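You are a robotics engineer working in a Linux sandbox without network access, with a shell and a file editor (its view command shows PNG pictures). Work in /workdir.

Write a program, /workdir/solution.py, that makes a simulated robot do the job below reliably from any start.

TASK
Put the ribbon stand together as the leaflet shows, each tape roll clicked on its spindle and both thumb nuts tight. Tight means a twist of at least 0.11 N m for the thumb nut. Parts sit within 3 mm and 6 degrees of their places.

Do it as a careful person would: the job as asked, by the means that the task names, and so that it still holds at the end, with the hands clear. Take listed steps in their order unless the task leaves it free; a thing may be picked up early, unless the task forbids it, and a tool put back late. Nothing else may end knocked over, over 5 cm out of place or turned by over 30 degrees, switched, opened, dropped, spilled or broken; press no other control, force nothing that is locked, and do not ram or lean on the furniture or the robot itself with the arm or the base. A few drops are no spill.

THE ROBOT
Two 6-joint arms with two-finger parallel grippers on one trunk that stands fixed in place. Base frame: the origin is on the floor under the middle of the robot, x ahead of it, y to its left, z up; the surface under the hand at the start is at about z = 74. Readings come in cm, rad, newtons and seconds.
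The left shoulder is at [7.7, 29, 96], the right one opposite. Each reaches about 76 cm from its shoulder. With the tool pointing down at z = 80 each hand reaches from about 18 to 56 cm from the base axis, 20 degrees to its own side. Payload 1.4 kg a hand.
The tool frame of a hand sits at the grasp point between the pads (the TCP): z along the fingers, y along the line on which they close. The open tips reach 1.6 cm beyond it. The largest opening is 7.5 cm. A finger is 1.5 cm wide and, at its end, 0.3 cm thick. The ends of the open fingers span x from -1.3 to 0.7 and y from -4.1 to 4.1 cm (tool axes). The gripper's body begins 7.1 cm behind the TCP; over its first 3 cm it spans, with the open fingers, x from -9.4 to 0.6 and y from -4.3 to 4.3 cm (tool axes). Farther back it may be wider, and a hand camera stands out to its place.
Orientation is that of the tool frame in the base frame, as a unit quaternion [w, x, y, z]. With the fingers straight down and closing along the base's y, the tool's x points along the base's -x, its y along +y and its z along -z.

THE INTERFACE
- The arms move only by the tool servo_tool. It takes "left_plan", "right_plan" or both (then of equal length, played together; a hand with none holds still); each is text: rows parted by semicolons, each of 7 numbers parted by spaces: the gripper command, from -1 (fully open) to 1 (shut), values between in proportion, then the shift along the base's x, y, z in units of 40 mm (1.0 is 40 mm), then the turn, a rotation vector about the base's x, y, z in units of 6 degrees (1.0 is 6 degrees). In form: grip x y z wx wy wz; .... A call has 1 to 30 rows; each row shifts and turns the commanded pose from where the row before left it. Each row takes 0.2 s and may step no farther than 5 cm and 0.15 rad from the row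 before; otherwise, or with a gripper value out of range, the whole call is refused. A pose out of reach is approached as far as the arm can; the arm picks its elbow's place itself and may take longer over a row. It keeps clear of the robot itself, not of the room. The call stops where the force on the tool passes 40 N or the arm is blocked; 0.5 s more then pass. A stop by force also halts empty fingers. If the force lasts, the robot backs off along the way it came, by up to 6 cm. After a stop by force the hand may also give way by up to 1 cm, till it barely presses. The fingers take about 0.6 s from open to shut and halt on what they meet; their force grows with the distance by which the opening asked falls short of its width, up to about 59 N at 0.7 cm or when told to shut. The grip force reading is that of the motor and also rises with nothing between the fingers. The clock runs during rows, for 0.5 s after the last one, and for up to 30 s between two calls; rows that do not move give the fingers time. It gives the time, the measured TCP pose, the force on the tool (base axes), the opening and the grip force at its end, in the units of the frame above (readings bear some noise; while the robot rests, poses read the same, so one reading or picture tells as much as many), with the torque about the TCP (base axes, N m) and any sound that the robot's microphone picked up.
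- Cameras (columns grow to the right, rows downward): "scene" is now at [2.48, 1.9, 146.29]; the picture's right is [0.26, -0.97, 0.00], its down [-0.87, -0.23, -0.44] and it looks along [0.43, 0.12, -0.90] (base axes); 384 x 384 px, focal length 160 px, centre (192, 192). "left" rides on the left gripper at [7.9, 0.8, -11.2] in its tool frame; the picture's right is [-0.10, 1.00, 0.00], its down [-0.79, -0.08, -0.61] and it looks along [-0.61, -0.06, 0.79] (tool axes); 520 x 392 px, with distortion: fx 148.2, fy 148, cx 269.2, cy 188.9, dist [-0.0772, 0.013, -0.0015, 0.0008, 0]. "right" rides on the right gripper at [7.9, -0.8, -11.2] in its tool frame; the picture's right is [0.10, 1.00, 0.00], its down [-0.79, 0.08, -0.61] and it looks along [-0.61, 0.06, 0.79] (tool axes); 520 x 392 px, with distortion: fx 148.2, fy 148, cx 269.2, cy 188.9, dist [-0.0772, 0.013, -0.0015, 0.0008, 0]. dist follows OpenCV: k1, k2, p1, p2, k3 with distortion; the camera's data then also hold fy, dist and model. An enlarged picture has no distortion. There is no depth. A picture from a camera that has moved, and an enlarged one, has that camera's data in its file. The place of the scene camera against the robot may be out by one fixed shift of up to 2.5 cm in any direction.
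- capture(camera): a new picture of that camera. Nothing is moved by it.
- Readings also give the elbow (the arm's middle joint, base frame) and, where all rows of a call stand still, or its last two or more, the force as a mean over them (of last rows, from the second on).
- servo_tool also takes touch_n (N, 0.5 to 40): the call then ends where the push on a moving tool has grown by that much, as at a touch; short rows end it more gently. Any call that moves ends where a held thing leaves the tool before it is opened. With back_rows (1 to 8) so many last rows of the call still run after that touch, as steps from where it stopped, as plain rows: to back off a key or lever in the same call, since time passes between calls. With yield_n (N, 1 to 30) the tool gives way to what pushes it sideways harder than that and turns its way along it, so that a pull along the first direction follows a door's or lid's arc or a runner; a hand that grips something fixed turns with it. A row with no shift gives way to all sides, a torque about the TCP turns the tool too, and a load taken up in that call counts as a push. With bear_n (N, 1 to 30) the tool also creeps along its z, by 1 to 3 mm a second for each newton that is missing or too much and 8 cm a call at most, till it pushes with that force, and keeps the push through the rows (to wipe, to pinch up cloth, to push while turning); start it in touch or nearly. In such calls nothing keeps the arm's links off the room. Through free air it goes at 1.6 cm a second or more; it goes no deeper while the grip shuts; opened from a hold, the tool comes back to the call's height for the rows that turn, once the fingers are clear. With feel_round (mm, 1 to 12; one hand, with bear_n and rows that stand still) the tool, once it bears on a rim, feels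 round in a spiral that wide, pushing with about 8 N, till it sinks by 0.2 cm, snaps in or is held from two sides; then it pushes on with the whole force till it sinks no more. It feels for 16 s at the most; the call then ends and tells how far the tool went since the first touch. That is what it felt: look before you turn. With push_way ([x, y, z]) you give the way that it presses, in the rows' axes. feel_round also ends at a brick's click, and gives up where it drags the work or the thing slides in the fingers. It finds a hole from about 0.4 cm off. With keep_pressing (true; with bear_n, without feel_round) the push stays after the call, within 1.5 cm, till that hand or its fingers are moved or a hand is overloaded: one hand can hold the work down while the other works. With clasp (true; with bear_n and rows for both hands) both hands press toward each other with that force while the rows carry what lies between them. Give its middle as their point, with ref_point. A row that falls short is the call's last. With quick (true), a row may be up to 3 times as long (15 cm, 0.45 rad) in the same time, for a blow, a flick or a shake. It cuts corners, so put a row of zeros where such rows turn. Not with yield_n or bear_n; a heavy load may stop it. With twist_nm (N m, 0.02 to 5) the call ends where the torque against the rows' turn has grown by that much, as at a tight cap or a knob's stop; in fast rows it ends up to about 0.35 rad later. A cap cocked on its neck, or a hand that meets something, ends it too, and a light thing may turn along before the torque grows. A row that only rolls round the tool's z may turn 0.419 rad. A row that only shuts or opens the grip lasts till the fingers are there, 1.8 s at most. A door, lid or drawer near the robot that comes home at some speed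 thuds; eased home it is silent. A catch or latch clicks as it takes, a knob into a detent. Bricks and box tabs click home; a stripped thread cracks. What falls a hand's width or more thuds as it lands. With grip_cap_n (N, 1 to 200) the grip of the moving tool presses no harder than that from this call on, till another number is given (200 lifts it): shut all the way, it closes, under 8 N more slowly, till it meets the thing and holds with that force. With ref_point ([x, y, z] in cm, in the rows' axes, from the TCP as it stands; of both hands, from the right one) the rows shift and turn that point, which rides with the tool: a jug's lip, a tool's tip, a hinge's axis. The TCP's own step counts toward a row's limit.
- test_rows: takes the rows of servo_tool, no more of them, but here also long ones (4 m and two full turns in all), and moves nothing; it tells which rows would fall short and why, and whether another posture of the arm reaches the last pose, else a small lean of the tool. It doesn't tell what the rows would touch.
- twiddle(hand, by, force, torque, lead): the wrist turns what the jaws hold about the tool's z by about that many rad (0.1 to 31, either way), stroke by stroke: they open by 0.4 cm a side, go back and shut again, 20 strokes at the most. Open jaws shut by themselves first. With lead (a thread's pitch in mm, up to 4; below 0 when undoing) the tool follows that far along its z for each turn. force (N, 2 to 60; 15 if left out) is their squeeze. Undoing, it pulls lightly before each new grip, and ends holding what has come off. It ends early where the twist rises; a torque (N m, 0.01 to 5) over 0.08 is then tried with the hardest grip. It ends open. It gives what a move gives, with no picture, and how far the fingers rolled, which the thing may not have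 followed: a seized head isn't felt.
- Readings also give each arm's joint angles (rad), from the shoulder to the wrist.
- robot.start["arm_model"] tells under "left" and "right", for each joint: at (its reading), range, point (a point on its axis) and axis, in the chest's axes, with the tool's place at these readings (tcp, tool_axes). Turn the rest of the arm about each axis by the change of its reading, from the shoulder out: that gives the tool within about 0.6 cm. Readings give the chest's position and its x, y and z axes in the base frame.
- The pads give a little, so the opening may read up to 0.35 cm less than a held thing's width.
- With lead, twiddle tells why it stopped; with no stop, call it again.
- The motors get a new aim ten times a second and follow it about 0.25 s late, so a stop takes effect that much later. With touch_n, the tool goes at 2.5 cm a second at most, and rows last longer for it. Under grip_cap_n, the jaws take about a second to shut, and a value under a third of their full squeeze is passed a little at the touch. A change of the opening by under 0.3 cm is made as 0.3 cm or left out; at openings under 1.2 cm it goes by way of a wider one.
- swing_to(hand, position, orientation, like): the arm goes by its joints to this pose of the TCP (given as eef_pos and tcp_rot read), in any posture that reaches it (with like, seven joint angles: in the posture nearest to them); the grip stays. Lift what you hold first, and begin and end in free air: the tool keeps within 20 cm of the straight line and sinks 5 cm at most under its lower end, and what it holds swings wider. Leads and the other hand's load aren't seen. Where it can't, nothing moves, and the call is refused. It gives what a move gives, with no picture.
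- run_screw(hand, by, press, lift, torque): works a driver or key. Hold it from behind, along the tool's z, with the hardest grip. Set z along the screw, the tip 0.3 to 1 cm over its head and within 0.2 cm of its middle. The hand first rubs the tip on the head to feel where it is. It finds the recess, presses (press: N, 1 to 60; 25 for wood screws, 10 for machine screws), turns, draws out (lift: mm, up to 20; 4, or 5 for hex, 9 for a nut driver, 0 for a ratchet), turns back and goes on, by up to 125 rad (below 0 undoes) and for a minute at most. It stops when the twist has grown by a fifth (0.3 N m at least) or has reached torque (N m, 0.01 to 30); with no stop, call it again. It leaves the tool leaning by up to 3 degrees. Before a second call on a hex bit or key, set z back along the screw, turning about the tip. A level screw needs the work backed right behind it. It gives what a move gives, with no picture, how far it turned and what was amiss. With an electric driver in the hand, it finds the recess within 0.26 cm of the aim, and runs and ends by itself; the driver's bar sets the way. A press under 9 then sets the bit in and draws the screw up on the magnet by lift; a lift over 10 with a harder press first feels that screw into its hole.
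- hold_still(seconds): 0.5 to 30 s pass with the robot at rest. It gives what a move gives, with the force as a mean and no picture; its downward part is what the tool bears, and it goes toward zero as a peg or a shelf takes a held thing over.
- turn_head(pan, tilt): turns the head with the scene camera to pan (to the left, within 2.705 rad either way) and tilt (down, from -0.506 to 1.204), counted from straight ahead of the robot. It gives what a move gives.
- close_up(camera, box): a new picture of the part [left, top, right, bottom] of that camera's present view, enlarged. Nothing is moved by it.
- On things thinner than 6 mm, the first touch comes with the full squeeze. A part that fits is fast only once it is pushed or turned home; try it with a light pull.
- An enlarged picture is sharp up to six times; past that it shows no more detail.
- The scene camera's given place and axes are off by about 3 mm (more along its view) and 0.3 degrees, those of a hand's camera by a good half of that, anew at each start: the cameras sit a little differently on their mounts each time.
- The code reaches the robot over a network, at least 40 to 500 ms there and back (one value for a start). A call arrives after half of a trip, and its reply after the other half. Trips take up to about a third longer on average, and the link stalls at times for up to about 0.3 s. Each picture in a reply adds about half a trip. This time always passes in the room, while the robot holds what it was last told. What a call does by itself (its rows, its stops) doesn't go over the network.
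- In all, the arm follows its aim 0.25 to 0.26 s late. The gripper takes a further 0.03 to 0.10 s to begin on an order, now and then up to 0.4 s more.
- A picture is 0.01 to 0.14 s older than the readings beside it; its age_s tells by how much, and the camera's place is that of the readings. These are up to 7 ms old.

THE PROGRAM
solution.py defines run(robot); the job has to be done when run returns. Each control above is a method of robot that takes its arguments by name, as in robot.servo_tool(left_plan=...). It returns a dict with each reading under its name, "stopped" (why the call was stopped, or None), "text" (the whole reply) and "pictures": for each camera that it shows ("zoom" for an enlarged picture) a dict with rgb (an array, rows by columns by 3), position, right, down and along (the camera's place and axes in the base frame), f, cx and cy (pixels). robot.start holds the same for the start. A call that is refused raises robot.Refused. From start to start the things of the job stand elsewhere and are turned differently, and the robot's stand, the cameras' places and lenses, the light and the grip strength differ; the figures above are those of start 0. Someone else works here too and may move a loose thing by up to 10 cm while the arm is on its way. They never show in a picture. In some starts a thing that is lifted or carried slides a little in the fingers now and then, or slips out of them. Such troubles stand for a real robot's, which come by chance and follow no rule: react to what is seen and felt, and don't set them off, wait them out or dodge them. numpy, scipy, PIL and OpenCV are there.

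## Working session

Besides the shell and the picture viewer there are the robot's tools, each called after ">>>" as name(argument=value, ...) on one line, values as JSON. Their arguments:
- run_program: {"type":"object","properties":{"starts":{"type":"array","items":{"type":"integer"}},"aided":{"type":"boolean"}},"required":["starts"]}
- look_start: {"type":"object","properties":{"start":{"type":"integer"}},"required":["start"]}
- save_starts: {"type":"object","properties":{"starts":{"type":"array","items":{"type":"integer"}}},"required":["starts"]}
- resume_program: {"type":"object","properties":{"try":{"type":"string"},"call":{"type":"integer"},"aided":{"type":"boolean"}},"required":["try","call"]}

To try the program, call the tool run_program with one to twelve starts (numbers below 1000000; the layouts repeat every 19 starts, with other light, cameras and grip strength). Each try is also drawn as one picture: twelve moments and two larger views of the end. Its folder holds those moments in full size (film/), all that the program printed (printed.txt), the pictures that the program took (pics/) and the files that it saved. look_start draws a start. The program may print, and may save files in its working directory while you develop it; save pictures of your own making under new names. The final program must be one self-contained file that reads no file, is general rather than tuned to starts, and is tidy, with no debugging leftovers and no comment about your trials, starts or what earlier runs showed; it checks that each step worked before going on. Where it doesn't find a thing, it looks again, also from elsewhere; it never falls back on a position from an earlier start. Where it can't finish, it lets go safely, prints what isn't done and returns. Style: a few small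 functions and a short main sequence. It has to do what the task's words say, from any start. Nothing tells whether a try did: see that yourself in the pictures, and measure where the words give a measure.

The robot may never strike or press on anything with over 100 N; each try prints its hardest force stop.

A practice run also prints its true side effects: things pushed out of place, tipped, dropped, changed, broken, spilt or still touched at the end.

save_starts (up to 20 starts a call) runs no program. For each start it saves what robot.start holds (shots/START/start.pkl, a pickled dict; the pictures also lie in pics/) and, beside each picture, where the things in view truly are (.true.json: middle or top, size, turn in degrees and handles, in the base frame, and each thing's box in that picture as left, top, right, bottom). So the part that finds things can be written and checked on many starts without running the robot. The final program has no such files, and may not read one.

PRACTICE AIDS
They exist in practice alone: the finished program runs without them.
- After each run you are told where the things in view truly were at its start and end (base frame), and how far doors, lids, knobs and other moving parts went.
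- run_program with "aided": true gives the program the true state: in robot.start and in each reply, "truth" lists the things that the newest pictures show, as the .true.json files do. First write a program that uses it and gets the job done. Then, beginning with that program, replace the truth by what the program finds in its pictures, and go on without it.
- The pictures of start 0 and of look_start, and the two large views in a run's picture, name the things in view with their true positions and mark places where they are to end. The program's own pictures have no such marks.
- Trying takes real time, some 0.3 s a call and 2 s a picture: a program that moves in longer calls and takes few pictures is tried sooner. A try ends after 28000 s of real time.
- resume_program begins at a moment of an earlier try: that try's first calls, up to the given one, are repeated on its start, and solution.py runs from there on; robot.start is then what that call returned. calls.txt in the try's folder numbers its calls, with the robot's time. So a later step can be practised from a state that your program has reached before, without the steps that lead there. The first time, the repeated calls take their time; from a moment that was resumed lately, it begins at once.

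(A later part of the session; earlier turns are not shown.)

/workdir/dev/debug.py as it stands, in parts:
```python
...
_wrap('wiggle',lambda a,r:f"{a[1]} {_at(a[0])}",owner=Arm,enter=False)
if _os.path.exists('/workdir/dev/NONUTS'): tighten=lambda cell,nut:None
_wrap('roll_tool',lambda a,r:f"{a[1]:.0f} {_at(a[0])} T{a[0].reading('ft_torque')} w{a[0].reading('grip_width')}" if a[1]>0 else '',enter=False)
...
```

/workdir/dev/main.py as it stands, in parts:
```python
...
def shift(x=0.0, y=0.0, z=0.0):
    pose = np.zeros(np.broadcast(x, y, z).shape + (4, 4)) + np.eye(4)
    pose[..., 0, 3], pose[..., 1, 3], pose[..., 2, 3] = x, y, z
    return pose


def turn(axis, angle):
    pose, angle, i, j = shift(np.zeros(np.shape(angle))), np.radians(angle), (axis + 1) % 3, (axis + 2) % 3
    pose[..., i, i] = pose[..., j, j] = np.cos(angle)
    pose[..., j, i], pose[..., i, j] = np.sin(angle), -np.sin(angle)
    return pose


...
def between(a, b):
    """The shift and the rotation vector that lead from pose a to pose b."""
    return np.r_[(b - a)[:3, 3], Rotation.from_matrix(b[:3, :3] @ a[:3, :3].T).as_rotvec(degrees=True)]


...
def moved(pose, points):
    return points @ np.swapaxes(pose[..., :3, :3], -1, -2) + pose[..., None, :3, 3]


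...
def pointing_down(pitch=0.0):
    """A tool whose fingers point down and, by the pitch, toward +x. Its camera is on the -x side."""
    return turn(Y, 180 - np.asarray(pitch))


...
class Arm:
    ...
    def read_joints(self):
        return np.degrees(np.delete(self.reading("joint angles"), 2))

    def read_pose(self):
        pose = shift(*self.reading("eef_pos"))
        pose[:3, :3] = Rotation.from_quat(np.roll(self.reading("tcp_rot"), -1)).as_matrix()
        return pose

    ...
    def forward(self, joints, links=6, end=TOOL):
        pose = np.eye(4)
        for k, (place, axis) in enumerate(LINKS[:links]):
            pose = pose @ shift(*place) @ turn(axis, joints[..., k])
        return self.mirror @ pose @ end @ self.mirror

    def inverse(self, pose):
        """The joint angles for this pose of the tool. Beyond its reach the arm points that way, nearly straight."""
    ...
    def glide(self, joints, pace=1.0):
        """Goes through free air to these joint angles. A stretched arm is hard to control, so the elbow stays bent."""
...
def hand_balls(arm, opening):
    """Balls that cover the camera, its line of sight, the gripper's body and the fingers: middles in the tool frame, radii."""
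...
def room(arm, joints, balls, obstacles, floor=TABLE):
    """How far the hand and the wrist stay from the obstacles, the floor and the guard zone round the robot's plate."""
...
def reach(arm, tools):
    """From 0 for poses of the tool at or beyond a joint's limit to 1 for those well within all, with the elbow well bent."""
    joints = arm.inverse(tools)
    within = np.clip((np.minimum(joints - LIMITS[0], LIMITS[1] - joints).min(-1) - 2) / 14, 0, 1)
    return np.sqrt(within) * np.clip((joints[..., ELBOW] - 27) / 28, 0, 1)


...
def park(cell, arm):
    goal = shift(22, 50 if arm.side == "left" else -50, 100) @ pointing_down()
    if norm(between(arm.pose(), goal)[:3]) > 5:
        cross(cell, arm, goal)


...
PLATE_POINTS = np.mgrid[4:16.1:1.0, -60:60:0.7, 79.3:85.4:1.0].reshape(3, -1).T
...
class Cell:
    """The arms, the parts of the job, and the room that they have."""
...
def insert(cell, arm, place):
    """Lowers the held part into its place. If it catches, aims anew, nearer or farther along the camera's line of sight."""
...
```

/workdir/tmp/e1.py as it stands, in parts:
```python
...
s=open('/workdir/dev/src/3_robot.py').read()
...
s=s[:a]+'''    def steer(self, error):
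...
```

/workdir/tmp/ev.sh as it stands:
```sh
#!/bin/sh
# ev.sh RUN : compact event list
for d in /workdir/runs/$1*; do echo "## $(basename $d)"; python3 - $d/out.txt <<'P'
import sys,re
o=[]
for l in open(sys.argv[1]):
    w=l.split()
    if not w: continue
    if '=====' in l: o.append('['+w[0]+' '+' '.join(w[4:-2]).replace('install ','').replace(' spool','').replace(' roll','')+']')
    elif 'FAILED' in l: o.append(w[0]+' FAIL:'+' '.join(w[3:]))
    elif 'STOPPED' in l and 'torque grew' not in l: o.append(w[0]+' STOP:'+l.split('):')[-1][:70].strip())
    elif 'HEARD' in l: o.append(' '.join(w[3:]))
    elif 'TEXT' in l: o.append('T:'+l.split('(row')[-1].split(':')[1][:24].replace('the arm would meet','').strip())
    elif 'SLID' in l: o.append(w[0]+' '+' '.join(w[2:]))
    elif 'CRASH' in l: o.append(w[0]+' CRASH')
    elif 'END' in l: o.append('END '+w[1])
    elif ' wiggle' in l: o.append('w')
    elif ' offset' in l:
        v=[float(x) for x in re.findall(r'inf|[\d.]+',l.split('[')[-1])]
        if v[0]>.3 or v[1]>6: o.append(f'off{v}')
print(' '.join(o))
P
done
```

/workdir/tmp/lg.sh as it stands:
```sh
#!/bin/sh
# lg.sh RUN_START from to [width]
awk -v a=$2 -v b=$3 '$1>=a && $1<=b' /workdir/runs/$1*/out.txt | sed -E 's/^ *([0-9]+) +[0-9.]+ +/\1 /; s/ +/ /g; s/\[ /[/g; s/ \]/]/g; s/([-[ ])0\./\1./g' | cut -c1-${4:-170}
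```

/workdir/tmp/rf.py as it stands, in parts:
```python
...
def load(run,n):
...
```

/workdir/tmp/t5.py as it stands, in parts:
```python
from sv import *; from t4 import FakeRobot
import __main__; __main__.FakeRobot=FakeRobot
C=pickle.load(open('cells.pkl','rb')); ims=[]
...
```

```bash
cd /workdir; cat > tmp/chk.py <<'E'
"""chk.py RUN : end state against the leaflet, from the truth saved by the debug hook"""
import sys,glob,pickle,numpy as np
G={'cheek':[(x,-.4,78.1) for x in(-11.2,-7.6,-4)],'bar':[(-7.6,-5.1,80)],'red tape':[(-9.35,1.8,80.2)],'green tape':[(-5.75,1.8,80.2)],'spindle':[(-9.35,1.8,80.2),(-5.75,1.8,80.2)],
'pink':[(1.8,.5,77.3)],'gold':[(9.3,.5,77.3)],'purple':[(1.8,.5,80.3)],'teal':[(9.3,.5,80.3)],'spacer':[(1.8,.5,78.8),(9.3,.5,78.8)],'nut':[(1.8,.5,82.5),(9.3,.5,82.5)]}
for d in sorted(sum([glob.glob(f'/workdir/runs/{a}*') for a in sys.argv[1:]],[])):
    try: T=pickle.load(open(d+'/st/end.pkl','rb'))
    except Exception: print(d[14:],'no end'); continue
    b=[t for t in T if 'base' in t['name']][0]; a=np.radians(b['yaw']); R=np.array([[np.cos(a),np.sin(a),0],[-np.sin(a),np.cos(a),0],[0,0,1]]); o=[];w=0
    for k,gs in G.items():
        for g in gs:
            e=[(np.linalg.norm(R@(np.array(t['centre'])-[*b['centre'][:2],0])-g),t['tilt']) for t in T if k in t['name']]
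            e,tl=min(e) if e else (9,0); tl=min(abs(tl-q) for q in(0,90,180))
            if e>.28 or tl>3: o.append(f'{k}:{e:.2f}/{tl}')
            w=max(w,e)
    print(d[14:],'worst %.2f'%w,' '.join(o)[:150])
E
python3 tmp/chk.py 041; sh tmp/ev.sh 041 | sed -E 's/\[[0-9]+ g\] //g' | python3 -c "
import sys,re
for l in sys.stdin:
    l=re.sub(r'(\[\d+ [^\]]*\] (snap |w )?)+(\[\d+ [a-z][^\]]*\])',r'\3',l); print(l.strip()[:900])"
```

```text
041_start400 worst 42.67 cheek:2.99/0 cheek:4.59/0 bar:33.09/0 red tape:15.65/0 green tape:21.32/0 spindle:30.48/0 spindle:26.96/0 pink:27.19/0 gold:30.92/0 purple:25.92/0 tea
041_start402 worst 7.40 nut:7.40/0
041_start403 worst 7.47 nut:7.47/0
041_start404 worst 7.45 nut:7.45/0
041_start405 worst 7.40 nut:7.40/0
041_start406 worst 43.57 green tape:17.57/15 spindle:3.70/0 pink:24.21/0 gold:43.57/0 purple:30.80/0 teal:29.80/0 spacer:20.07/0 spacer:12.69/0 nut:18.87/0 nut:25.03/0
041_start408 worst 7.31 nut:7.31/0
041_start409 worst 7.45 nut:7.45/0
041_start410 worst 7.38 nut:7.38/0
041_start411 worst 7.53 spacer:0.28/0 nut:7.53/0
041_start412 worst 7.40 nut:7.40/0
041_start415 worst 7.45 nut:7.45/0
## 041_start400
[44 cheek 1] 60 STOP:the held thing left the tool; the commanded pose is now the measured 60 FAIL:the right arm was stopped on its way [124 cheek 2] 134 FAIL:the cheek 2 is not where it was 152 FAIL:the cheek 2 is not where it was 169 FAIL:the cheek 2 is not where it was 187 FAIL:the cheek 2 is not where it was 204 FAIL:the cheek 2 is not where it was 221 FAIL:the cheek 2 is not where it was END 264.0
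## 041_start402
[309 green] snap T:the T:the T:the T:the T:the T:the T:the T:the T:the T:the T:the T:the T:the T:the T:the T:the T:the T:the T:the T:the T:the T:the T:the T:the T:the T:the T:the T:the T:the T:the T:the T:the T:the T:the T:the T:the T:the T:the T:the T:the T:the T:the T:the T:the T:the T:the T:the T:the T:the 404 FAIL:the fingers don't get down to the green roll T:the T:the T:the T:the T:the T:the T:the T:the T:the T:the T:the T:the T:the T:the T:the T:the T:the T:the T:the T:the T:the T:the T:the T:the T:the T:the T:the T:the T:the T:the T:the T:the T:the T:the T:the T:the T:the T:the T:the T:the T:the T:the T:the T:the T:the T:the T:the T:the 469 FAIL:the fingers don't get down to the green roll T:joint 4 at its end (1 i [905 nut 2] w END 1243.0
## 041_start403
[152 cheek 1] off[0.39, 2.73] [614 pink] off[0.1, 7.21] [856 teal] off[0.07, 6.93] [1016 nut 2] w END 1356.9
## 041_start404
[179 cheek 2] 204 SLID cheek 2 [ 0.5 -0.1 -2. -0.8 -4. 0.3] [231 cheek 3] 251 SLID cheek 3 [ 0.1 -0. -0.7 0.7 -4.5 0.7] [421 green] snap w w w w [791 teal] w w w [993 nut 2] w END 1325.0
## 041_start405
[165 bar 1] w w [492 gold] 498 FAIL:the gold spool is not where it was [828 nut 2] w END 1182.8
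## 041_start406
[216 cheek 3] 236 SLID cheek 3 [ 0.3 0.2 -1.2 -0.1 -7.3 0.3] [259 bar 1] w w [416 green] snap 518 STOP:the held thing left the tool; the commanded pose is now the measured 518 FAIL:the left arm was stopped on its way 534 FAIL:the green roll is not where it was 552 FAIL:the green roll is not where it was 566 FAIL:the green roll is not where it was 579 FAIL:the green roll is not where it was 598 FAIL:the green roll is not where it was END 707.0
## 041_start408
[130 cheek 1] w w w w w w w w w w 261 FAIL:the cheek 1 does not go in [1061 nut 2] w END 1398.4
## 041_start409
[116 cheek 1] w off[0.33, 1.21] [162 cheek 2] 184 SLID cheek 2 [ 0. -0.1 -1.1 -5.9 6. -0.6] [882 nut 2] END 1248.6
## 041_start410
[131 cheek 2] w w w w [625 ring 1] off[0.08, 13.22] [667 ring 2] off[0.11, 12.19] [914 nut 2] w END 1495.1
## 041_start411
[42 site_base] 44 FAIL:the teal spool is not where it was [373 green] T:the T:the T:the T:the T:the T:the T:the T:the T:the T:the T:the T:the T:the T:the T:the T:the T:the T:the T:the T:the T:the T:the T:the T:the T:the T:the T:the T:the T:the T:the T:the T:the T:the T:the T:the T:the T:the T:the T:the T:the T:the T:the T:the T:the T:the T:the T:the T:the 426 FAIL:the fingers don't get down to the green roll snap [694 ring 2] off[0.12, 17.07] [924 nut 2] w END 1439.8
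## 041_start412
[45 cheek 1] w w w w w w [864 nut 2] w END 1141.1
## 041_start415
[349 green] 357 FAIL:the green roll is not where it was snap [844 nut 2] w END 1436.8
```

```bash
cd /workdir; sh tmp/lg.sh 041_start400 54 62 150; sh tmp/lg.sh 041_start406 510 519 150; echo; sh tmp/lg.sh 041_start402 345 358 230 | grep -v "fit#" | head -12;  sh tmp/lg.sh 041_start411 373 384 230 | head -8
```

```text
54 lower [3] left .04 err [.01 -.1 -.04 -.06 .16 .07] F[3.6 .3 -1.2] lead [-.3 -.1 -.2 -.1 1. .2]
55 pick [11] [51.07 -20.41 79.2] yaw -4 tilt 29 F[-1.3 -.5 -.7] w .95
55 insert right 
60 STOPPED servo_tool stopped in row 2 (right hand): the held thing left the tool; the commanded pose is now the measured one
60 FAILED the right arm was stopped on its way
60 recover 
512 lower [3] left -.06 err [.03 .09 .06 .01 -.1 .11] F[.2 .7 .4] lead [-.1 .1 -.1 .2 -. -.]
513 fit#90 green roll .93 d [-.03 -.06 -.04 .01 .03 .02] | true [52.0, 6.2, 76.8] y12 t90 err [.68 1.71 .03]
515 lower [2] left -.03 err [-.03 .01 .03 -.13 -.09 .1] F[.6 -.7 -.1] lead [-.1 .1 -.1 -.1 -.2 .2]
516 pick [11] [52.47 7.95 77.74] yaw -80 tilt 19 F[1.5 -.1 1.6] w 5.66
516 insert left 
518 STOPPED servo_tool stopped in row 1 (left hand): the held thing left the tool; the commanded pose is now the measured one
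518 FAILED the left arm was stopped on its way
518 recover 

346 HEARD snap
346 pressed [-.08 -.18 -2.32 -1.07 -.78 .03] [-.6 -.2 12.9]
349 route [0] green roll left spot [36.91 39.58] [.43 .72 .24] .7178961271178269
349 pick left green roll 
350 cross [1] right err [-.4 -.19 .01 -.06 .17 -.07] q [-44. 3. 97. 80. 90. -44.] lead [. . . . . .]
353 TEXT ["left hand out of reach, approached as far as the arm can: row 1 (row 1: the arm would meet the robot's body; short by 1.8 cm and .0 rad)"]
353 cross [3] left err [-.07 .12 -2.2 .58 -.07 -.02] q [71. 52. 66. 25. 119. 34.] lead [. . . . . .]
356 TEXT ["left hand out of reach, approached as far as the arm can: row 1 (row 1: the arm would meet the robot's body; short by .9 cm and .0 rad)"]
357 TEXT ["left hand out of reach, approached as far as the arm can: row 1 (row 1: the arm would meet the robot's body; short by .9 cm and .0 rad)"]
358 TEXT ["left hand out of reach, approached as far as the arm can: row 1 (row 1: the arm would meet the robot's body; short by .8 cm and .0 rad)"]
373 fit#62 base .77 d [-.02 -. -.16 .85 .67 .04] | true [37.5, 14.1, 78.3] y-93 t0 err [.75 -1.42 -.16]
373 fit#63 red roll .88 d [.02 -.03 .12 -.61 .76 -.01] | true [39.8, 23.4, 80.2] y-2 t90 err [1.12 -1.63 .02]
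373 offset [2] red roll [.13 .97]
373 ===== 9 install green roll real 754
373 route [0] green roll left spot None [.6 .93 .33] None
373 pick left green roll 
376 cross [3] left err [-.1 .04 -.28 .09 .21 .09] q [15. -11. 158. 6. 76. -26.] lead [. . . . . .]
377 fit#64 green roll 1.00 d [.04 -.01 .1 -.07 .11 .14] | true [26.2, 22.7, 74.9] y35 t0 err [1.28 -1.06 .15]
```

```bash
cd /workdir && sh tmp/lg.sh 041_start411 378 427 200 | grep -v "TEXT" | head -8; grep -m2 "TEXT" runs/041_start411/out.txt | cut -c1-200;  sh tmp/lg.sh 041_start402 354 470 200 | grep -v "TEXT" | grep -E "lower|route|cross.*left" ; grep -h "calibrate \[" runs/041_start411/out.txt runs/041_start402/out.txt | cut -c1-140; cat tmp/gd.py | head -30
```

```text
401 lower [24] left 3.52 err [.07 .05 -3.52 -.07 .11 .25] F[.6 .5 .8] lead [. . . . . .]
402 fit#65 green roll 1.00 d [. -.01 -.01 -.03 .01 .03] | true [26.2, 22.7, 74.9] y35 t0 err [1.28 -1.06 .14]
426 lower [24] left 5.00 err [.11 .04 -5. -.1 .12 .28] F[.6 .3 .8] lead [. . . . . .]
426 FAILED the fingers don't get down to the green roll
426 recover 
 378  524.0      TEXT ["left hand out of reach, approached as far as the arm can: row 1 (row 1: the arm would meet the robot's body; short by 0.7 cm and 0.0 rad)"]
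 379  525.0      TEXT ["left hand out of reach, approached as far as the arm can: row 1 (row 1: the arm would meet the robot's body; short by 0.8 cm and 0.0 rad)"]
379 lower [24] left 4.66 err [.27 -.11 -4.66 .35 .08 .14] F[.5 .7 -.3] lead [. . . . . .]
404 lower [24] left 5.97 err [.19 -.15 -5.97 -.51 -.11 .14] F[-.3 -.1 .3] lead [. . . . . .]
408 cross [2] left err [-.18 -.19 -.49 -.55 .39 -.24] q [-44. 3. 96. 80. 90. -44.] lead [. . . . . .]
415 route [0] green roll left spot [33.78 45.26] [.31 .72 .2] .7178961271178312
418 cross [3] left err [.36 .18 -3.33 -.12 -.27 .52] q [72. 49. 72. 18. 122. 32.] lead [. . . . . .]
444 lower [24] left 5.88 err [.46 -.04 -5.88 -.49 -.13 .64] F[-.4 .7 .1] lead [. . . . . .]
469 lower [24] left 7.26 err [.17 -.03 -7.26 -.73 -.29 .34] F[.8 .2 .9] lead [. . . . . .]
  34   63.1  calibrate [34] [(array([ 2.25,  0.23, -0.88, -2.79, -0.59,  0.4 ]), array([-0.16, -0.04, -0.07, -0.06, -0.2 , -0.09])), (array(
  34   57.0  calibrate [34] [(array([-0.56, -0.59,  1.11,  0.22,  1.31, -0.34]), array([-0.15,  0.01, -0.1 , -0.22,  0.09,  0.12])), (array(
import pickle,numpy as np,sys,re; sys.path.insert(0,'dev')
from main import *
np.set_printoptions(precision=2,suppress=True,linewidth=200)
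st=pickle.load(open('shots/1/start.pkl','rb'))
class R: start=st
L=Cell(R).arms[0]
B=[];other=0
for s in (7,9):
    for T,t in pickle.load(open(f'runs/031_start{s}/log.pkl','rb'))['gd']:
        m=re.search(r"row (\d+): the arm would meet the robot's body; short by ([\d.]+)",t)
        if not m or int(m[1])<4: other+=1; continue
        x=28-.5*(int(m[1])-3)+float(m[2]); B.append(shift(x=x-34)@T)
B=np.array(B); print(len(B),other); pickle.dump(B,open('tmp/guard.pkl','wb'))
tree=cKDTree(ROBOT_PLATE); balls=hand_balls(L,7.5); nocam=np.delete(balls,11,0)
r=room(L,L.inverse(B),nocam,tree,0)
yaw=heading(B@turn(Y,180)); 
for lo in range(-180,180,30):
    k=(yaw>=lo)&(yaw<lo+30)
    if k.any(): print(lo,k.sum(),'room',np.percentile(r[k],[0,25,50,75,100]),'x',np.percentile(B[k,0,3],[0,50,100]))
```

```bash
cd /workdir && cp dev/main.py solution.py && cat >> solution.py <<'E'

def run(robot):
    import pickle
    cell=Cell(robot); R=np.random.default_rng(1); out=[]
    for a in cell.arms: park(cell,a)
    arm=cell.arms[0]; arm.glide(arm.inverse(shift(42,15,90)@pointing_down()))
    x,y,z,yaw,p=R.uniform((18,-35,75,-180,-24),(44,50,90,180,54),(60000,5)).T
    T=shift(x,y,z)@turn(Z,yaw)@pointing_down(p); T=T[reach(arm,T)>.05]
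    q=arm.inverse(T); w=arm.forward(q,4,shift(z=7.4))[:,:3,3]
    T=T[(w[:,0]<27)|(T[:,0,3]<24)][:1400]
    for t in T:
        q0,q1=arm.read_joints(),arm.inverse(t); P=arm.forward(np.linspace(q0,q1,5)); P[0]=arm.read_pose()
        st=[between(a,b) for a,b in zip(P,P[1:])]
        try: r=robot.test_rows(left_plan=';'.join(' '.join(f'{v:.4f}' for v in(-1,*s[:3]/4,*s[3:]/6)) for s in st))['text']
        except robot.Refused as e: r='REF'+str(e)
        out.append((t,r))
    pickle.dump(out,open('gd.pkl','wb'))
E
```

```text
(no output)
```

>>> run_program(starts=[1], aided=true)

```text
start 1: the program ran to its end; ended at 106 s after 1403 calls; force stops 0; side effects: none; picture: runs/042_start1/film.png
truly, at the start (base frame, cm): ribbon stand base middle [39.5, -0.5, 78.3], turned -92.0 degrees; stand cheek middle [49.0, -20.7, 77.7], turned -94.0 degrees; stand cheek middle [48.7, -24.8, 77.7], turned -94.0 degrees; stand cheek middle [48.3, -29.0, 77.7], turned -94.0 degrees; tear bar middle [40.0, -25.2, 76.5], turned -94.0 degrees; tape spindle middle [35.5, -20.8, 77.0], turned -94.0 degrees; tape spindle middle [35.0, -28.3, 77.0], turned -94.0 degrees; pink ribbon spool middle [24.7, 20.1, 75.1], turned -43.0 degrees; gold ribbon spool middle [53.8, 17.6, 75.1], turned -79.0 degrees; purple ribbon spool middle [41.9, 23.0, 75.1], turned -143.0 degrees; teal ribbon spool middle [41.4, 32.5, 75.1], turned 16.0 degrees; spacer ring middle [29.5, -20.4, 77.0], turned -94.0 degrees; spacer ring middle [29.0, -27.9, 77.0], turned -94.0 degrees; red tape roll middle [26.9, 8.4, 74.9], turned -87.0 degrees; green tape roll middle [26.4, -8.9, 74.9], turned -110.0 degrees; thumb nut middle [55.1, 9.7, 74.9], turned 99.0 degrees
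truly, at the end (base frame, cm): ribbon stand base middle [39.5, -0.5, 78.3], turned -92.0 degrees; stand cheek middle [49.0, -20.7, 77.7], turned -94.0 degrees; stand cheek middle [48.7, -24.8, 77.7], turned -94.0 degrees; stand cheek middle [48.3, -29.0, 77.7], turned -94.0 degrees; tear bar middle [40.0, -25.2, 76.5], turned -94.0 degrees; tape spindle middle [35.5, -20.8, 77.0], turned -94.0 degrees; tape spindle middle [35.0, -28.3, 77.0], turned -94.0 degrees; pink ribbon spool middle [24.7, 20.1, 75.1], turned -43.0 degrees; gold ribbon spool middle [53.8, 17.6, 75.1], turned -79.0 degrees; purple ribbon spool middle [41.9, 23.0, 75.1], turned -143.0 degrees; teal ribbon spool middle [41.4, 32.5, 75.1], turned 16.0 degrees; spacer ring middle [29.5, -20.4, 77.0], turned -94.0 degrees; spacer ring middle [29.0, -27.9, 77.0], turned -94.0 degrees; red tape roll middle [26.9, 8.4, 74.9], turned -87.0 degrees; green tape roll middle [26.4, -8.9, 74.9], turned -110.0 degrees; thumb nut middle [55.1, 9.7, 74.9], turned 99.0 degrees
```

```bash
cd /workdir && cat > tmp/gd2.py <<'E'
import pickle,numpy as np,sys,re,collections; sys.path.insert(0,'/workdir/dev')
from main import *
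np.set_printoptions(precision=2,suppress=True,linewidth=200)
class R: start=pickle.load(open('/workdir/shots/1/start.pkl','rb'))
L=Cell(R).arms[0]; D=pickle.load(open('/workdir/runs/042_start1/gd.pkl','rb'))
T=np.array([d[0] for d in D]); bad=np.array(["robot's body" in d[1] for d in D]); ok=np.array(['every row' in d[1] for d in D])
q=L.inverse(T); r=room(L,q,hand_balls(L,7.5),cKDTree(PLATE_POINTS),0)
if __name__=='__main__':
    print(len(D),bad.sum(),ok.sum(),collections.Counter(re.sub(r'[\d.]+','#',d[1])[:110] for d,b,o in zip(D,bad,ok) if not b and not o).most_common(3))
    print('model says ok but blocked',(bad&(r>.25)).sum(),'model blocks but ok',(ok&(r<=.25)).sum())
    for k in np.flatnonzero(bad&(r>.25))[:22]: print(q[k].round(),T[k,:3,3].round(),'J4',L.forward(q[k],4,np.eye(4))[:3,3].round(),'J5',L.forward(q[k],4,shift(z=7.4))[:3,3].round(),r[k].round(1),re.findall(r'row (\d).*?by ([\d.]+)',D[k][1])[-1])
E
python3 tmp/gd2.py
```

```text
1400 488 911 [('left hand would fall short: row # (row #: the arm would meet the other arm; short by # cm and # rad; no clear ', 1)]
model says ok but blocked 27 model blocks but ok 131
[-37. -39. 166.  14.  75. -18.] [24. 40. 85.] J4 [ 13.  35. 107.] J5 [ 17.  38. 101.] 1.4 ('4', '0.8')
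[ 17. -68. 163.  46.  87.  -4.] [19. 25. 88.] J4 [  8.  29. 110.] J5 [ 13.  28. 104.] 1.9 ('3', '1.0')
[ 23. -51. 169.  25.  95.   6.] [22. 24. 85.] J4 [ 12.  28. 107.] J5 [ 16.  26. 101.] 1.2 ('4', '6.9')
[-27. -64. 165.  45.  47. -46.] [22. 28. 89.] J4 [  9.  32. 109.] J5 [ 13.  33. 102.] 2.3 ('4', '1.0')
[-56. -62. 169.  22.  85.  -4.] [18. 46. 89.] J4 [  8.  33. 107.] J5 [ 11.  38. 102.] 1.2 ('4', '8.4')
[ -2. -51. 165.  25.  85.  -5.] [25. 30. 87.] J4 [ 12.  30. 108.] J5 [ 17.  30. 102.] 3.0 ('4', '5.5')
[ 23. -53. 163.  37.  90.   0.] [20. 24. 87.] J4 [ 11.  28. 109.] J5 [ 15.  26. 103.] 1.3 ('4', '7.3')
[ 29. -22. 151.  34.  94.  12.] [21. 21. 85.] J4 [ 19.  23. 110.] J5 [ 21.  22. 103.] 2.6 ('4', '2.1')
[ 26. -46. 158.  30. 108.  21.] [25. 25. 90.] J4 [ 13.  27. 111.] J5 [ 17.  25. 105.] 5.4 ('4', '2.3')
[ -4. -32. 158.  30.  83. -15.] [23. 30. 85.] J4 [ 17.  31. 109.] J5 [ 20.  31. 102.] 3.3 ('4', '2.6')
[-15. -47. 162.  29.  98.  11.] [23. 36. 87.] J4 [ 13.  32. 109.] J5 [ 17.  33. 103.] 3.4 ('4', '6.2')
[ 44.  20. 148. -20. 102.  18.] [30. 10. 75.] J4 [22. 15. 98.] J5 [25. 12. 92.] 0.3 ('4', '0.4')
[-47. -51. 165.  36.  72. -27.] [19. 39. 86.] J4 [ 10.  35. 108.] J5 [ 13.  37. 102.] 0.3 ('4', '7.0')
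[-10.  -8. 159.  18.  90.   1.] [22. 33. 79.] J4 [ 21.  33. 104.] J5 [23. 33. 97.] 0.3 ('4', '0.8')
[-20. -45. 160.  33. 104.  22.] [21. 38. 87.] J4 [ 14.  33. 110.] J5 [ 17.  34. 103.] 1.4 ('4', '5.7')
[-18. -41. 154.  40. 106.  29.] [21. 37. 89.] J4 [ 15.  33. 112.] J5 [ 18.  34. 105.] 1.9 ('4', '2.7')
[ 15. -21. 148.  41.  95.  21.] [22. 25. 86.] J4 [ 21.  26. 111.] J5 [ 23.  25. 103.] 4.3 ('4', '1.4')
[  5. -20. 148.  49.  90.   7.] [19. 28. 86.] J4 [ 22.  29. 111.] J5 [ 22.  29. 103.] 1.2 ('4', '3.9')
[ 34. -38. 152.  34.  96.  10.] [23. 20. 89.] J4 [ 15.  24. 112.] J5 [ 18.  22. 106.] 4.9 ('4', '2.4')
[-34. -70. 166.  50.  64. -33.] [19. 33. 87.] J4 [  8.  31. 108.] J5 [ 11.  34. 102.] 1.5 ('3', '2.3')
[ 25. -15. 162.  17. 104.  40.] [22. 24. 80.] J4 [ 18.  24. 104.] J5 [20. 23. 97.] 0.3 ('4', '0.8')
[-25. -67. 167.  44.  54. -39.] [21. 29. 88.] J4 [  9.  31. 108.] J5 [ 13.  33. 102.] 2.0 ('3', '0.7')
```

```bash
cd /workdir && cat > tmp/gd3.py <<'E'
from gd2 import *
for k in np.flatnonzero((q[:,0]>62)&(r>.25)&(q[:,1]>38))[:14]: print(q[k].round(),'BAD' if bad[k] else 'ok',T[k,:3,3].round(),r[k].round(1))
for qq,off in(([71,52,66,25,119,34],[-.56,-.59,1.11,.22,1.31,-.34]),([15,-11,158,6,76,-26],[2.25,.23,-.88,-2.79,-.59,.4])):
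    qq=np.array(qq,float)-off; P=L.forward(qq); print('tool',P[:3,3],'axis',P[:3,2],'x',P[:3,0],'elbow',L.forward(qq,3,np.eye(4))[:3,3],'J4',L.forward(qq,4,np.eye(4))[:3,3],'J5',L.forward(qq,4,shift(z=7.4))[:3,3],room(L,qq,hand_balls(L,7.5),cKDTree(PLATE_POINTS),0))
# nearest ok/blocked by J5 position relative to the shoulder axis
J=L.forward(q,4,shift(z=7.4))[:,:3,3]; rr=norm(J[:,:2]-(6,30),axis=1)
B=hand_balls(L,7.5); P=moved(T,B[4:,:3]); ds=(np.hypot(norm(P[...,:2]-(6,30),axis=2),(P[...,2]-100).clip(0))-B[4:,3]).min(1)
g=r>.25
for a in range(4,20,2): s=g&(ds>=a)&(ds<a+2); print('hand-shoulder',a,s.sum(),(s&bad).sum(),end='; ')
print()
for a in range(8,26,2): s=g&(rr>=a)&(rr<a+2); print('J5-shoulder',a,s.sum(),(s&bad).sum(),end='; ')
print()
for a in range(135,175,5): s=g&(q[:,2]>=a)&(q[:,2]<a+5); print('elbow',a,s.sum(),(s&bad).sum(),end='; ')
E
cd tmp && python3 gd3.py
```

```text
[ 63.  42.  85.  55.  96. -71.] ok [30. -3. 82.] 3.0
[63. 44. 78. 55. 92. 27.] ok [24. -8. 83.] 3.5
[64. 42. 72. 71. 89.  8.] ok [22. -4. 88.] 1.8
[ 67.  46.  72.  32. 125.  45.] ok [ 34. -17.  87.] 4.1
[ 71.  58.  50.  74. 126.  94.] ok [ 28. -14.  85.] 2.2
[ 67.  48.  75.  58.  94. 107.] ok [ 21. -14.  81.] 0.5
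[ 64.  51.  62.  70. 121.  96.] ok [ 31. -10.  84.] 4.1
[  62.   42.   85.   55.   80. -104.] ok [27. -7. 81.] 3.2
[ 65.  54.  55.  67.  88. -28.] ok [ 27. -11.  85.] 5.4
[ 67.  41.  71.  68.  90. -19.] ok [23. -6. 88.] 2.5
[ 72.  44.  75.  48. 137.  72.] ok [ 30. -13.  87.] 1.2
[76. 67. 30. 40. 83. -8.] ok [ 21. -33.  89.] 1.4
[67. 59. 39. 84. 83. 71.] ok [ 18. -16.  89.] 1.5
[ 72.  62.  68.  27. 135.  59.] ok [ 31. -19.  76.] 0.7
tool [ 29.86 -24.08  85.42] axis [ 0.61 -0.37 -0.7 ] x [-0.63  0.31 -0.71] elbow [ 13.27   8.21 112.04] J4 [ 21.02 -15.04 106.06] J5 [ 22.45 -19.33 100.2 ] 1.3664219071526882
tool [26.08 23.45 80.81] axis [ 0.33 -0.31 -0.89] x [-0.67  0.59 -0.45] elbow [  2.94  30.69 121.89] J4 [ 20.67  26.68 104.41] J5 [23.55 26.03 97.62] 0.699888814247869
hand-shoulder 4 4 2; hand-shoulder 6 8 4; hand-shoulder 8 21 4; hand-shoulder 10 38 8; hand-shoulder 12 76 7; hand-shoulder 14 84 1; hand-shoulder 16 77 0; hand-shoulder 18 71 0; 
J5-shoulder 8 5 3; J5-shoulder 10 9 6; J5-shoulder 12 13 5; J5-shoulder 14 26 3; J5-shoulder 16 48 4; J5-shoulder 18 70 1; J5-shoulder 20 85 0; J5-shoulder 22 63 0; J5-shoulder 24 70 1; 
elbow 135 67 0; elbow 140 74 0; elbow 145 66 3; elbow 150 67 4; elbow 155 38 4; elbow 160 26 9; elbow 165 13 7; elbow 170 1 0; 
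```

```bash
cd /workdir/tmp && cat > gd3.py <<'E'
from gd2 import *
C=moved(T,np.array([[7.9,.8,-11.2]]))[:,0]; g=r>.25
d=norm((C[:,::2]-(16,85.3)).clip(0),axis=1)
for a in np.arange(1,8,.5): s=g&(d>=a)&(d<a+.5); print(a,s.sum(),(s&bad).sum(),end='; ')
print()
for k in np.flatnonzero(g&(d<3.6)): print('BAD' if bad[k] else 'ok',C[k].round(1),d[k].round(1),q[k,2].round(),T[k,:3,2].round(1),end=' | ')
E
python3 gd3.py | cut -c1-2500
```

```text
1.0 0 0; 1.5 2 0; 2.0 16 3; 2.5 17 0; 3.0 19 1; 3.5 32 3; 4.0 26 2; 4.5 20 3; 5.0 46 2; 5.5 33 0; 6.0 39 2; 6.5 32 3; 7.0 20 1; 7.5 32 0; 
ok [15.5 23.  87.9] 2.6 158.0 [ 0.4 -0.4 -0.8] | ok [14.6 43.1 87.5] 2.2 160.0 [ 0.8 -0.2 -0.6] | BAD [11.  37.5 88.6] 3.3 166.0 [ 0.6  0.2 -0.7] | ok [19.1 48.5 78.6] 3.1 153.0 [ 0.7 -0.3 -0.6] | ok [18.4 34.7 82.4] 2.4 165.0 [ 0.3 -0.4 -0.9] | BAD [ 9.7 28.3 88.9] 3.6 169.0 [ 0.6 -0.2 -0.8] | ok [ 16.4 -13.8  88.3] 3.0 75.0 [ 0.7  0.1 -0.7] | ok [ 17.9 -17.2  77.5] 1.9 68.0 [ 0.8 -0.  -0.7] | ok [16.5 45.9 87.7] 2.5 152.0 [ 0.7 -0.2 -0.7] | ok [15.8 37.  88.5] 3.2 161.0 [ 0.4  0.5 -0.7] | ok [18.2 19.1 87.4] 3.1 140.0 [ 0.2 -0.2 -1. ] | ok [13.2 22.5 88.4] 3.1 158.0 [ 0.5 -0.2 -0.9] | ok [17.5  2.  77.4] 1.5 130.0 [ 0.7 -0.  -0.7] | ok [15.3  7.2 88.7] 3.4 118.0 [ 0.1 -0.  -1. ] | ok [12.5  7.9 87.7] 2.4 136.0 [ 0.5 -0.  -0.9] | ok [13.9 57.3 87.7] 2.4 129.0 [ 0.6 -0.3 -0.7] | ok [18.2 31.9 88. ] 3.5 164.0 [ 0.7  0.1 -0.7] | ok [19.2 41.  85.6] 3.3 144.0 [ 0.3  0.3 -0.9] | ok [18.6 12.8 83.8] 2.6 153.0 [ 0.8 -0.  -0.6] | ok [13.2 31.  88.6] 3.3 161.0 [ 0.4  0.1 -0.9] | ok [18.5 -1.8 83.1] 2.5 116.0 [ 0.4  0.4 -0.8] | BAD [18.4 15.5 80.4] 2.4 148.0 [ 0.5 -0.2 -0.8] | BAD [11.7 31.7 88.8] 3.5 159.0 [ 0.2  0.  -1. ] | ok [19.   7.9 80.5] 3.0 137.0 [ 0.5  0.3 -0.8] | ok [ 19.4 -12.4  80.9] 3.4 88.0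 [ 0.8 -0.2 -0.6] | ok [15.7 27.1 88.2] 2.9 162.0 [ 0.6 -0.2 -0.8] | ok [19.  23.5 77.9] 3.0 169.0 [ 0.7 -0.3 -0.7] | ok [14.5 -6.7 87.9] 2.6 101.0 [ 0.4  0.1 -0.9] | ok [18.5 12.6 78.5] 2.5 149.0 [ 0.7  0.1 -0.7] | ok [18.2 -6.1 86.5] 2.5 84.0 [ 0.3 -0.3 -0.9] | ok [16.1 15.3 88.3] 3.0 149.0 [ 0.6 -0.3 -0.8] | ok [15.4 24.8 88.1] 2.8 152.0 [ 0.3 -0.1 -1. ] | ok [14.  29.7 87.8] 2.5 164.0 [ 0.5  0.2 -0.9] | ok [19.4  8.6 84.6] 3.4 132.0 [ 0.4 -0.4 -0.8] | ok [18.3 47.8 86.6] 2.6 141.0 [ 0.4 -0.1 -0.9] | ok [ 9.6  7.6 88.6] 3.3 139.0 [ 0.6  0.2 -0.8] | ok [17.  23.7 88.7] 3.5 150.0 [ 0.2 -0.3 -0.9] | ok [17.4 55.6 87.1] 2.3 141.0 [ 0.1 -0.1 -1. ] | ok [12.8 42.9 88.1] 2.8 157.0 [ 0.5 -0.5 -0.7] | BAD [10.9 21.4 87.8] 2.5 162.0 [ 0.3  0.1 -0.9] | ok [19.  53.5 79.1] 3.0 139.0 [ 0.6 -0.2 -0.8] | ok [11.4 48.9 88.9] 3.6 148.0 [ 0.7 -0.2 -0.7] | ok [19.4 45.8 78.2] 3.4 152.0 [ 0.5 -0.6 -0.6] | ok [19.4 31.8 86.2] 3.5 147.0 [ 0.1  0.1 -1. ] | ok [14.5  9.5 88.4] 3.1 142.0 [ 0.7 -0.2 -0.7] | ok [16.8  9.5 88.8] 3.5 132.0 [ 0.5 -0.  -0.9] | ok [18.4 58.4 87.2] 3.1 130.0 [ 0.2 -0.4 -0.9] | ok [19.3 16.6 83.1] 3.3 151.0 [ 0.5  0.3 -0.8] | ok [18.4 32.2 86.1] 2.6 151.0 [ 0.1  0.2 -1. ] | ok [18.4 28.8 79.3] 2.4 166.0 [ 0.6  0.  -0.8] | ok [14.7  0.7 87.9] 2.6 119.0 [ 0.5  0.1
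```

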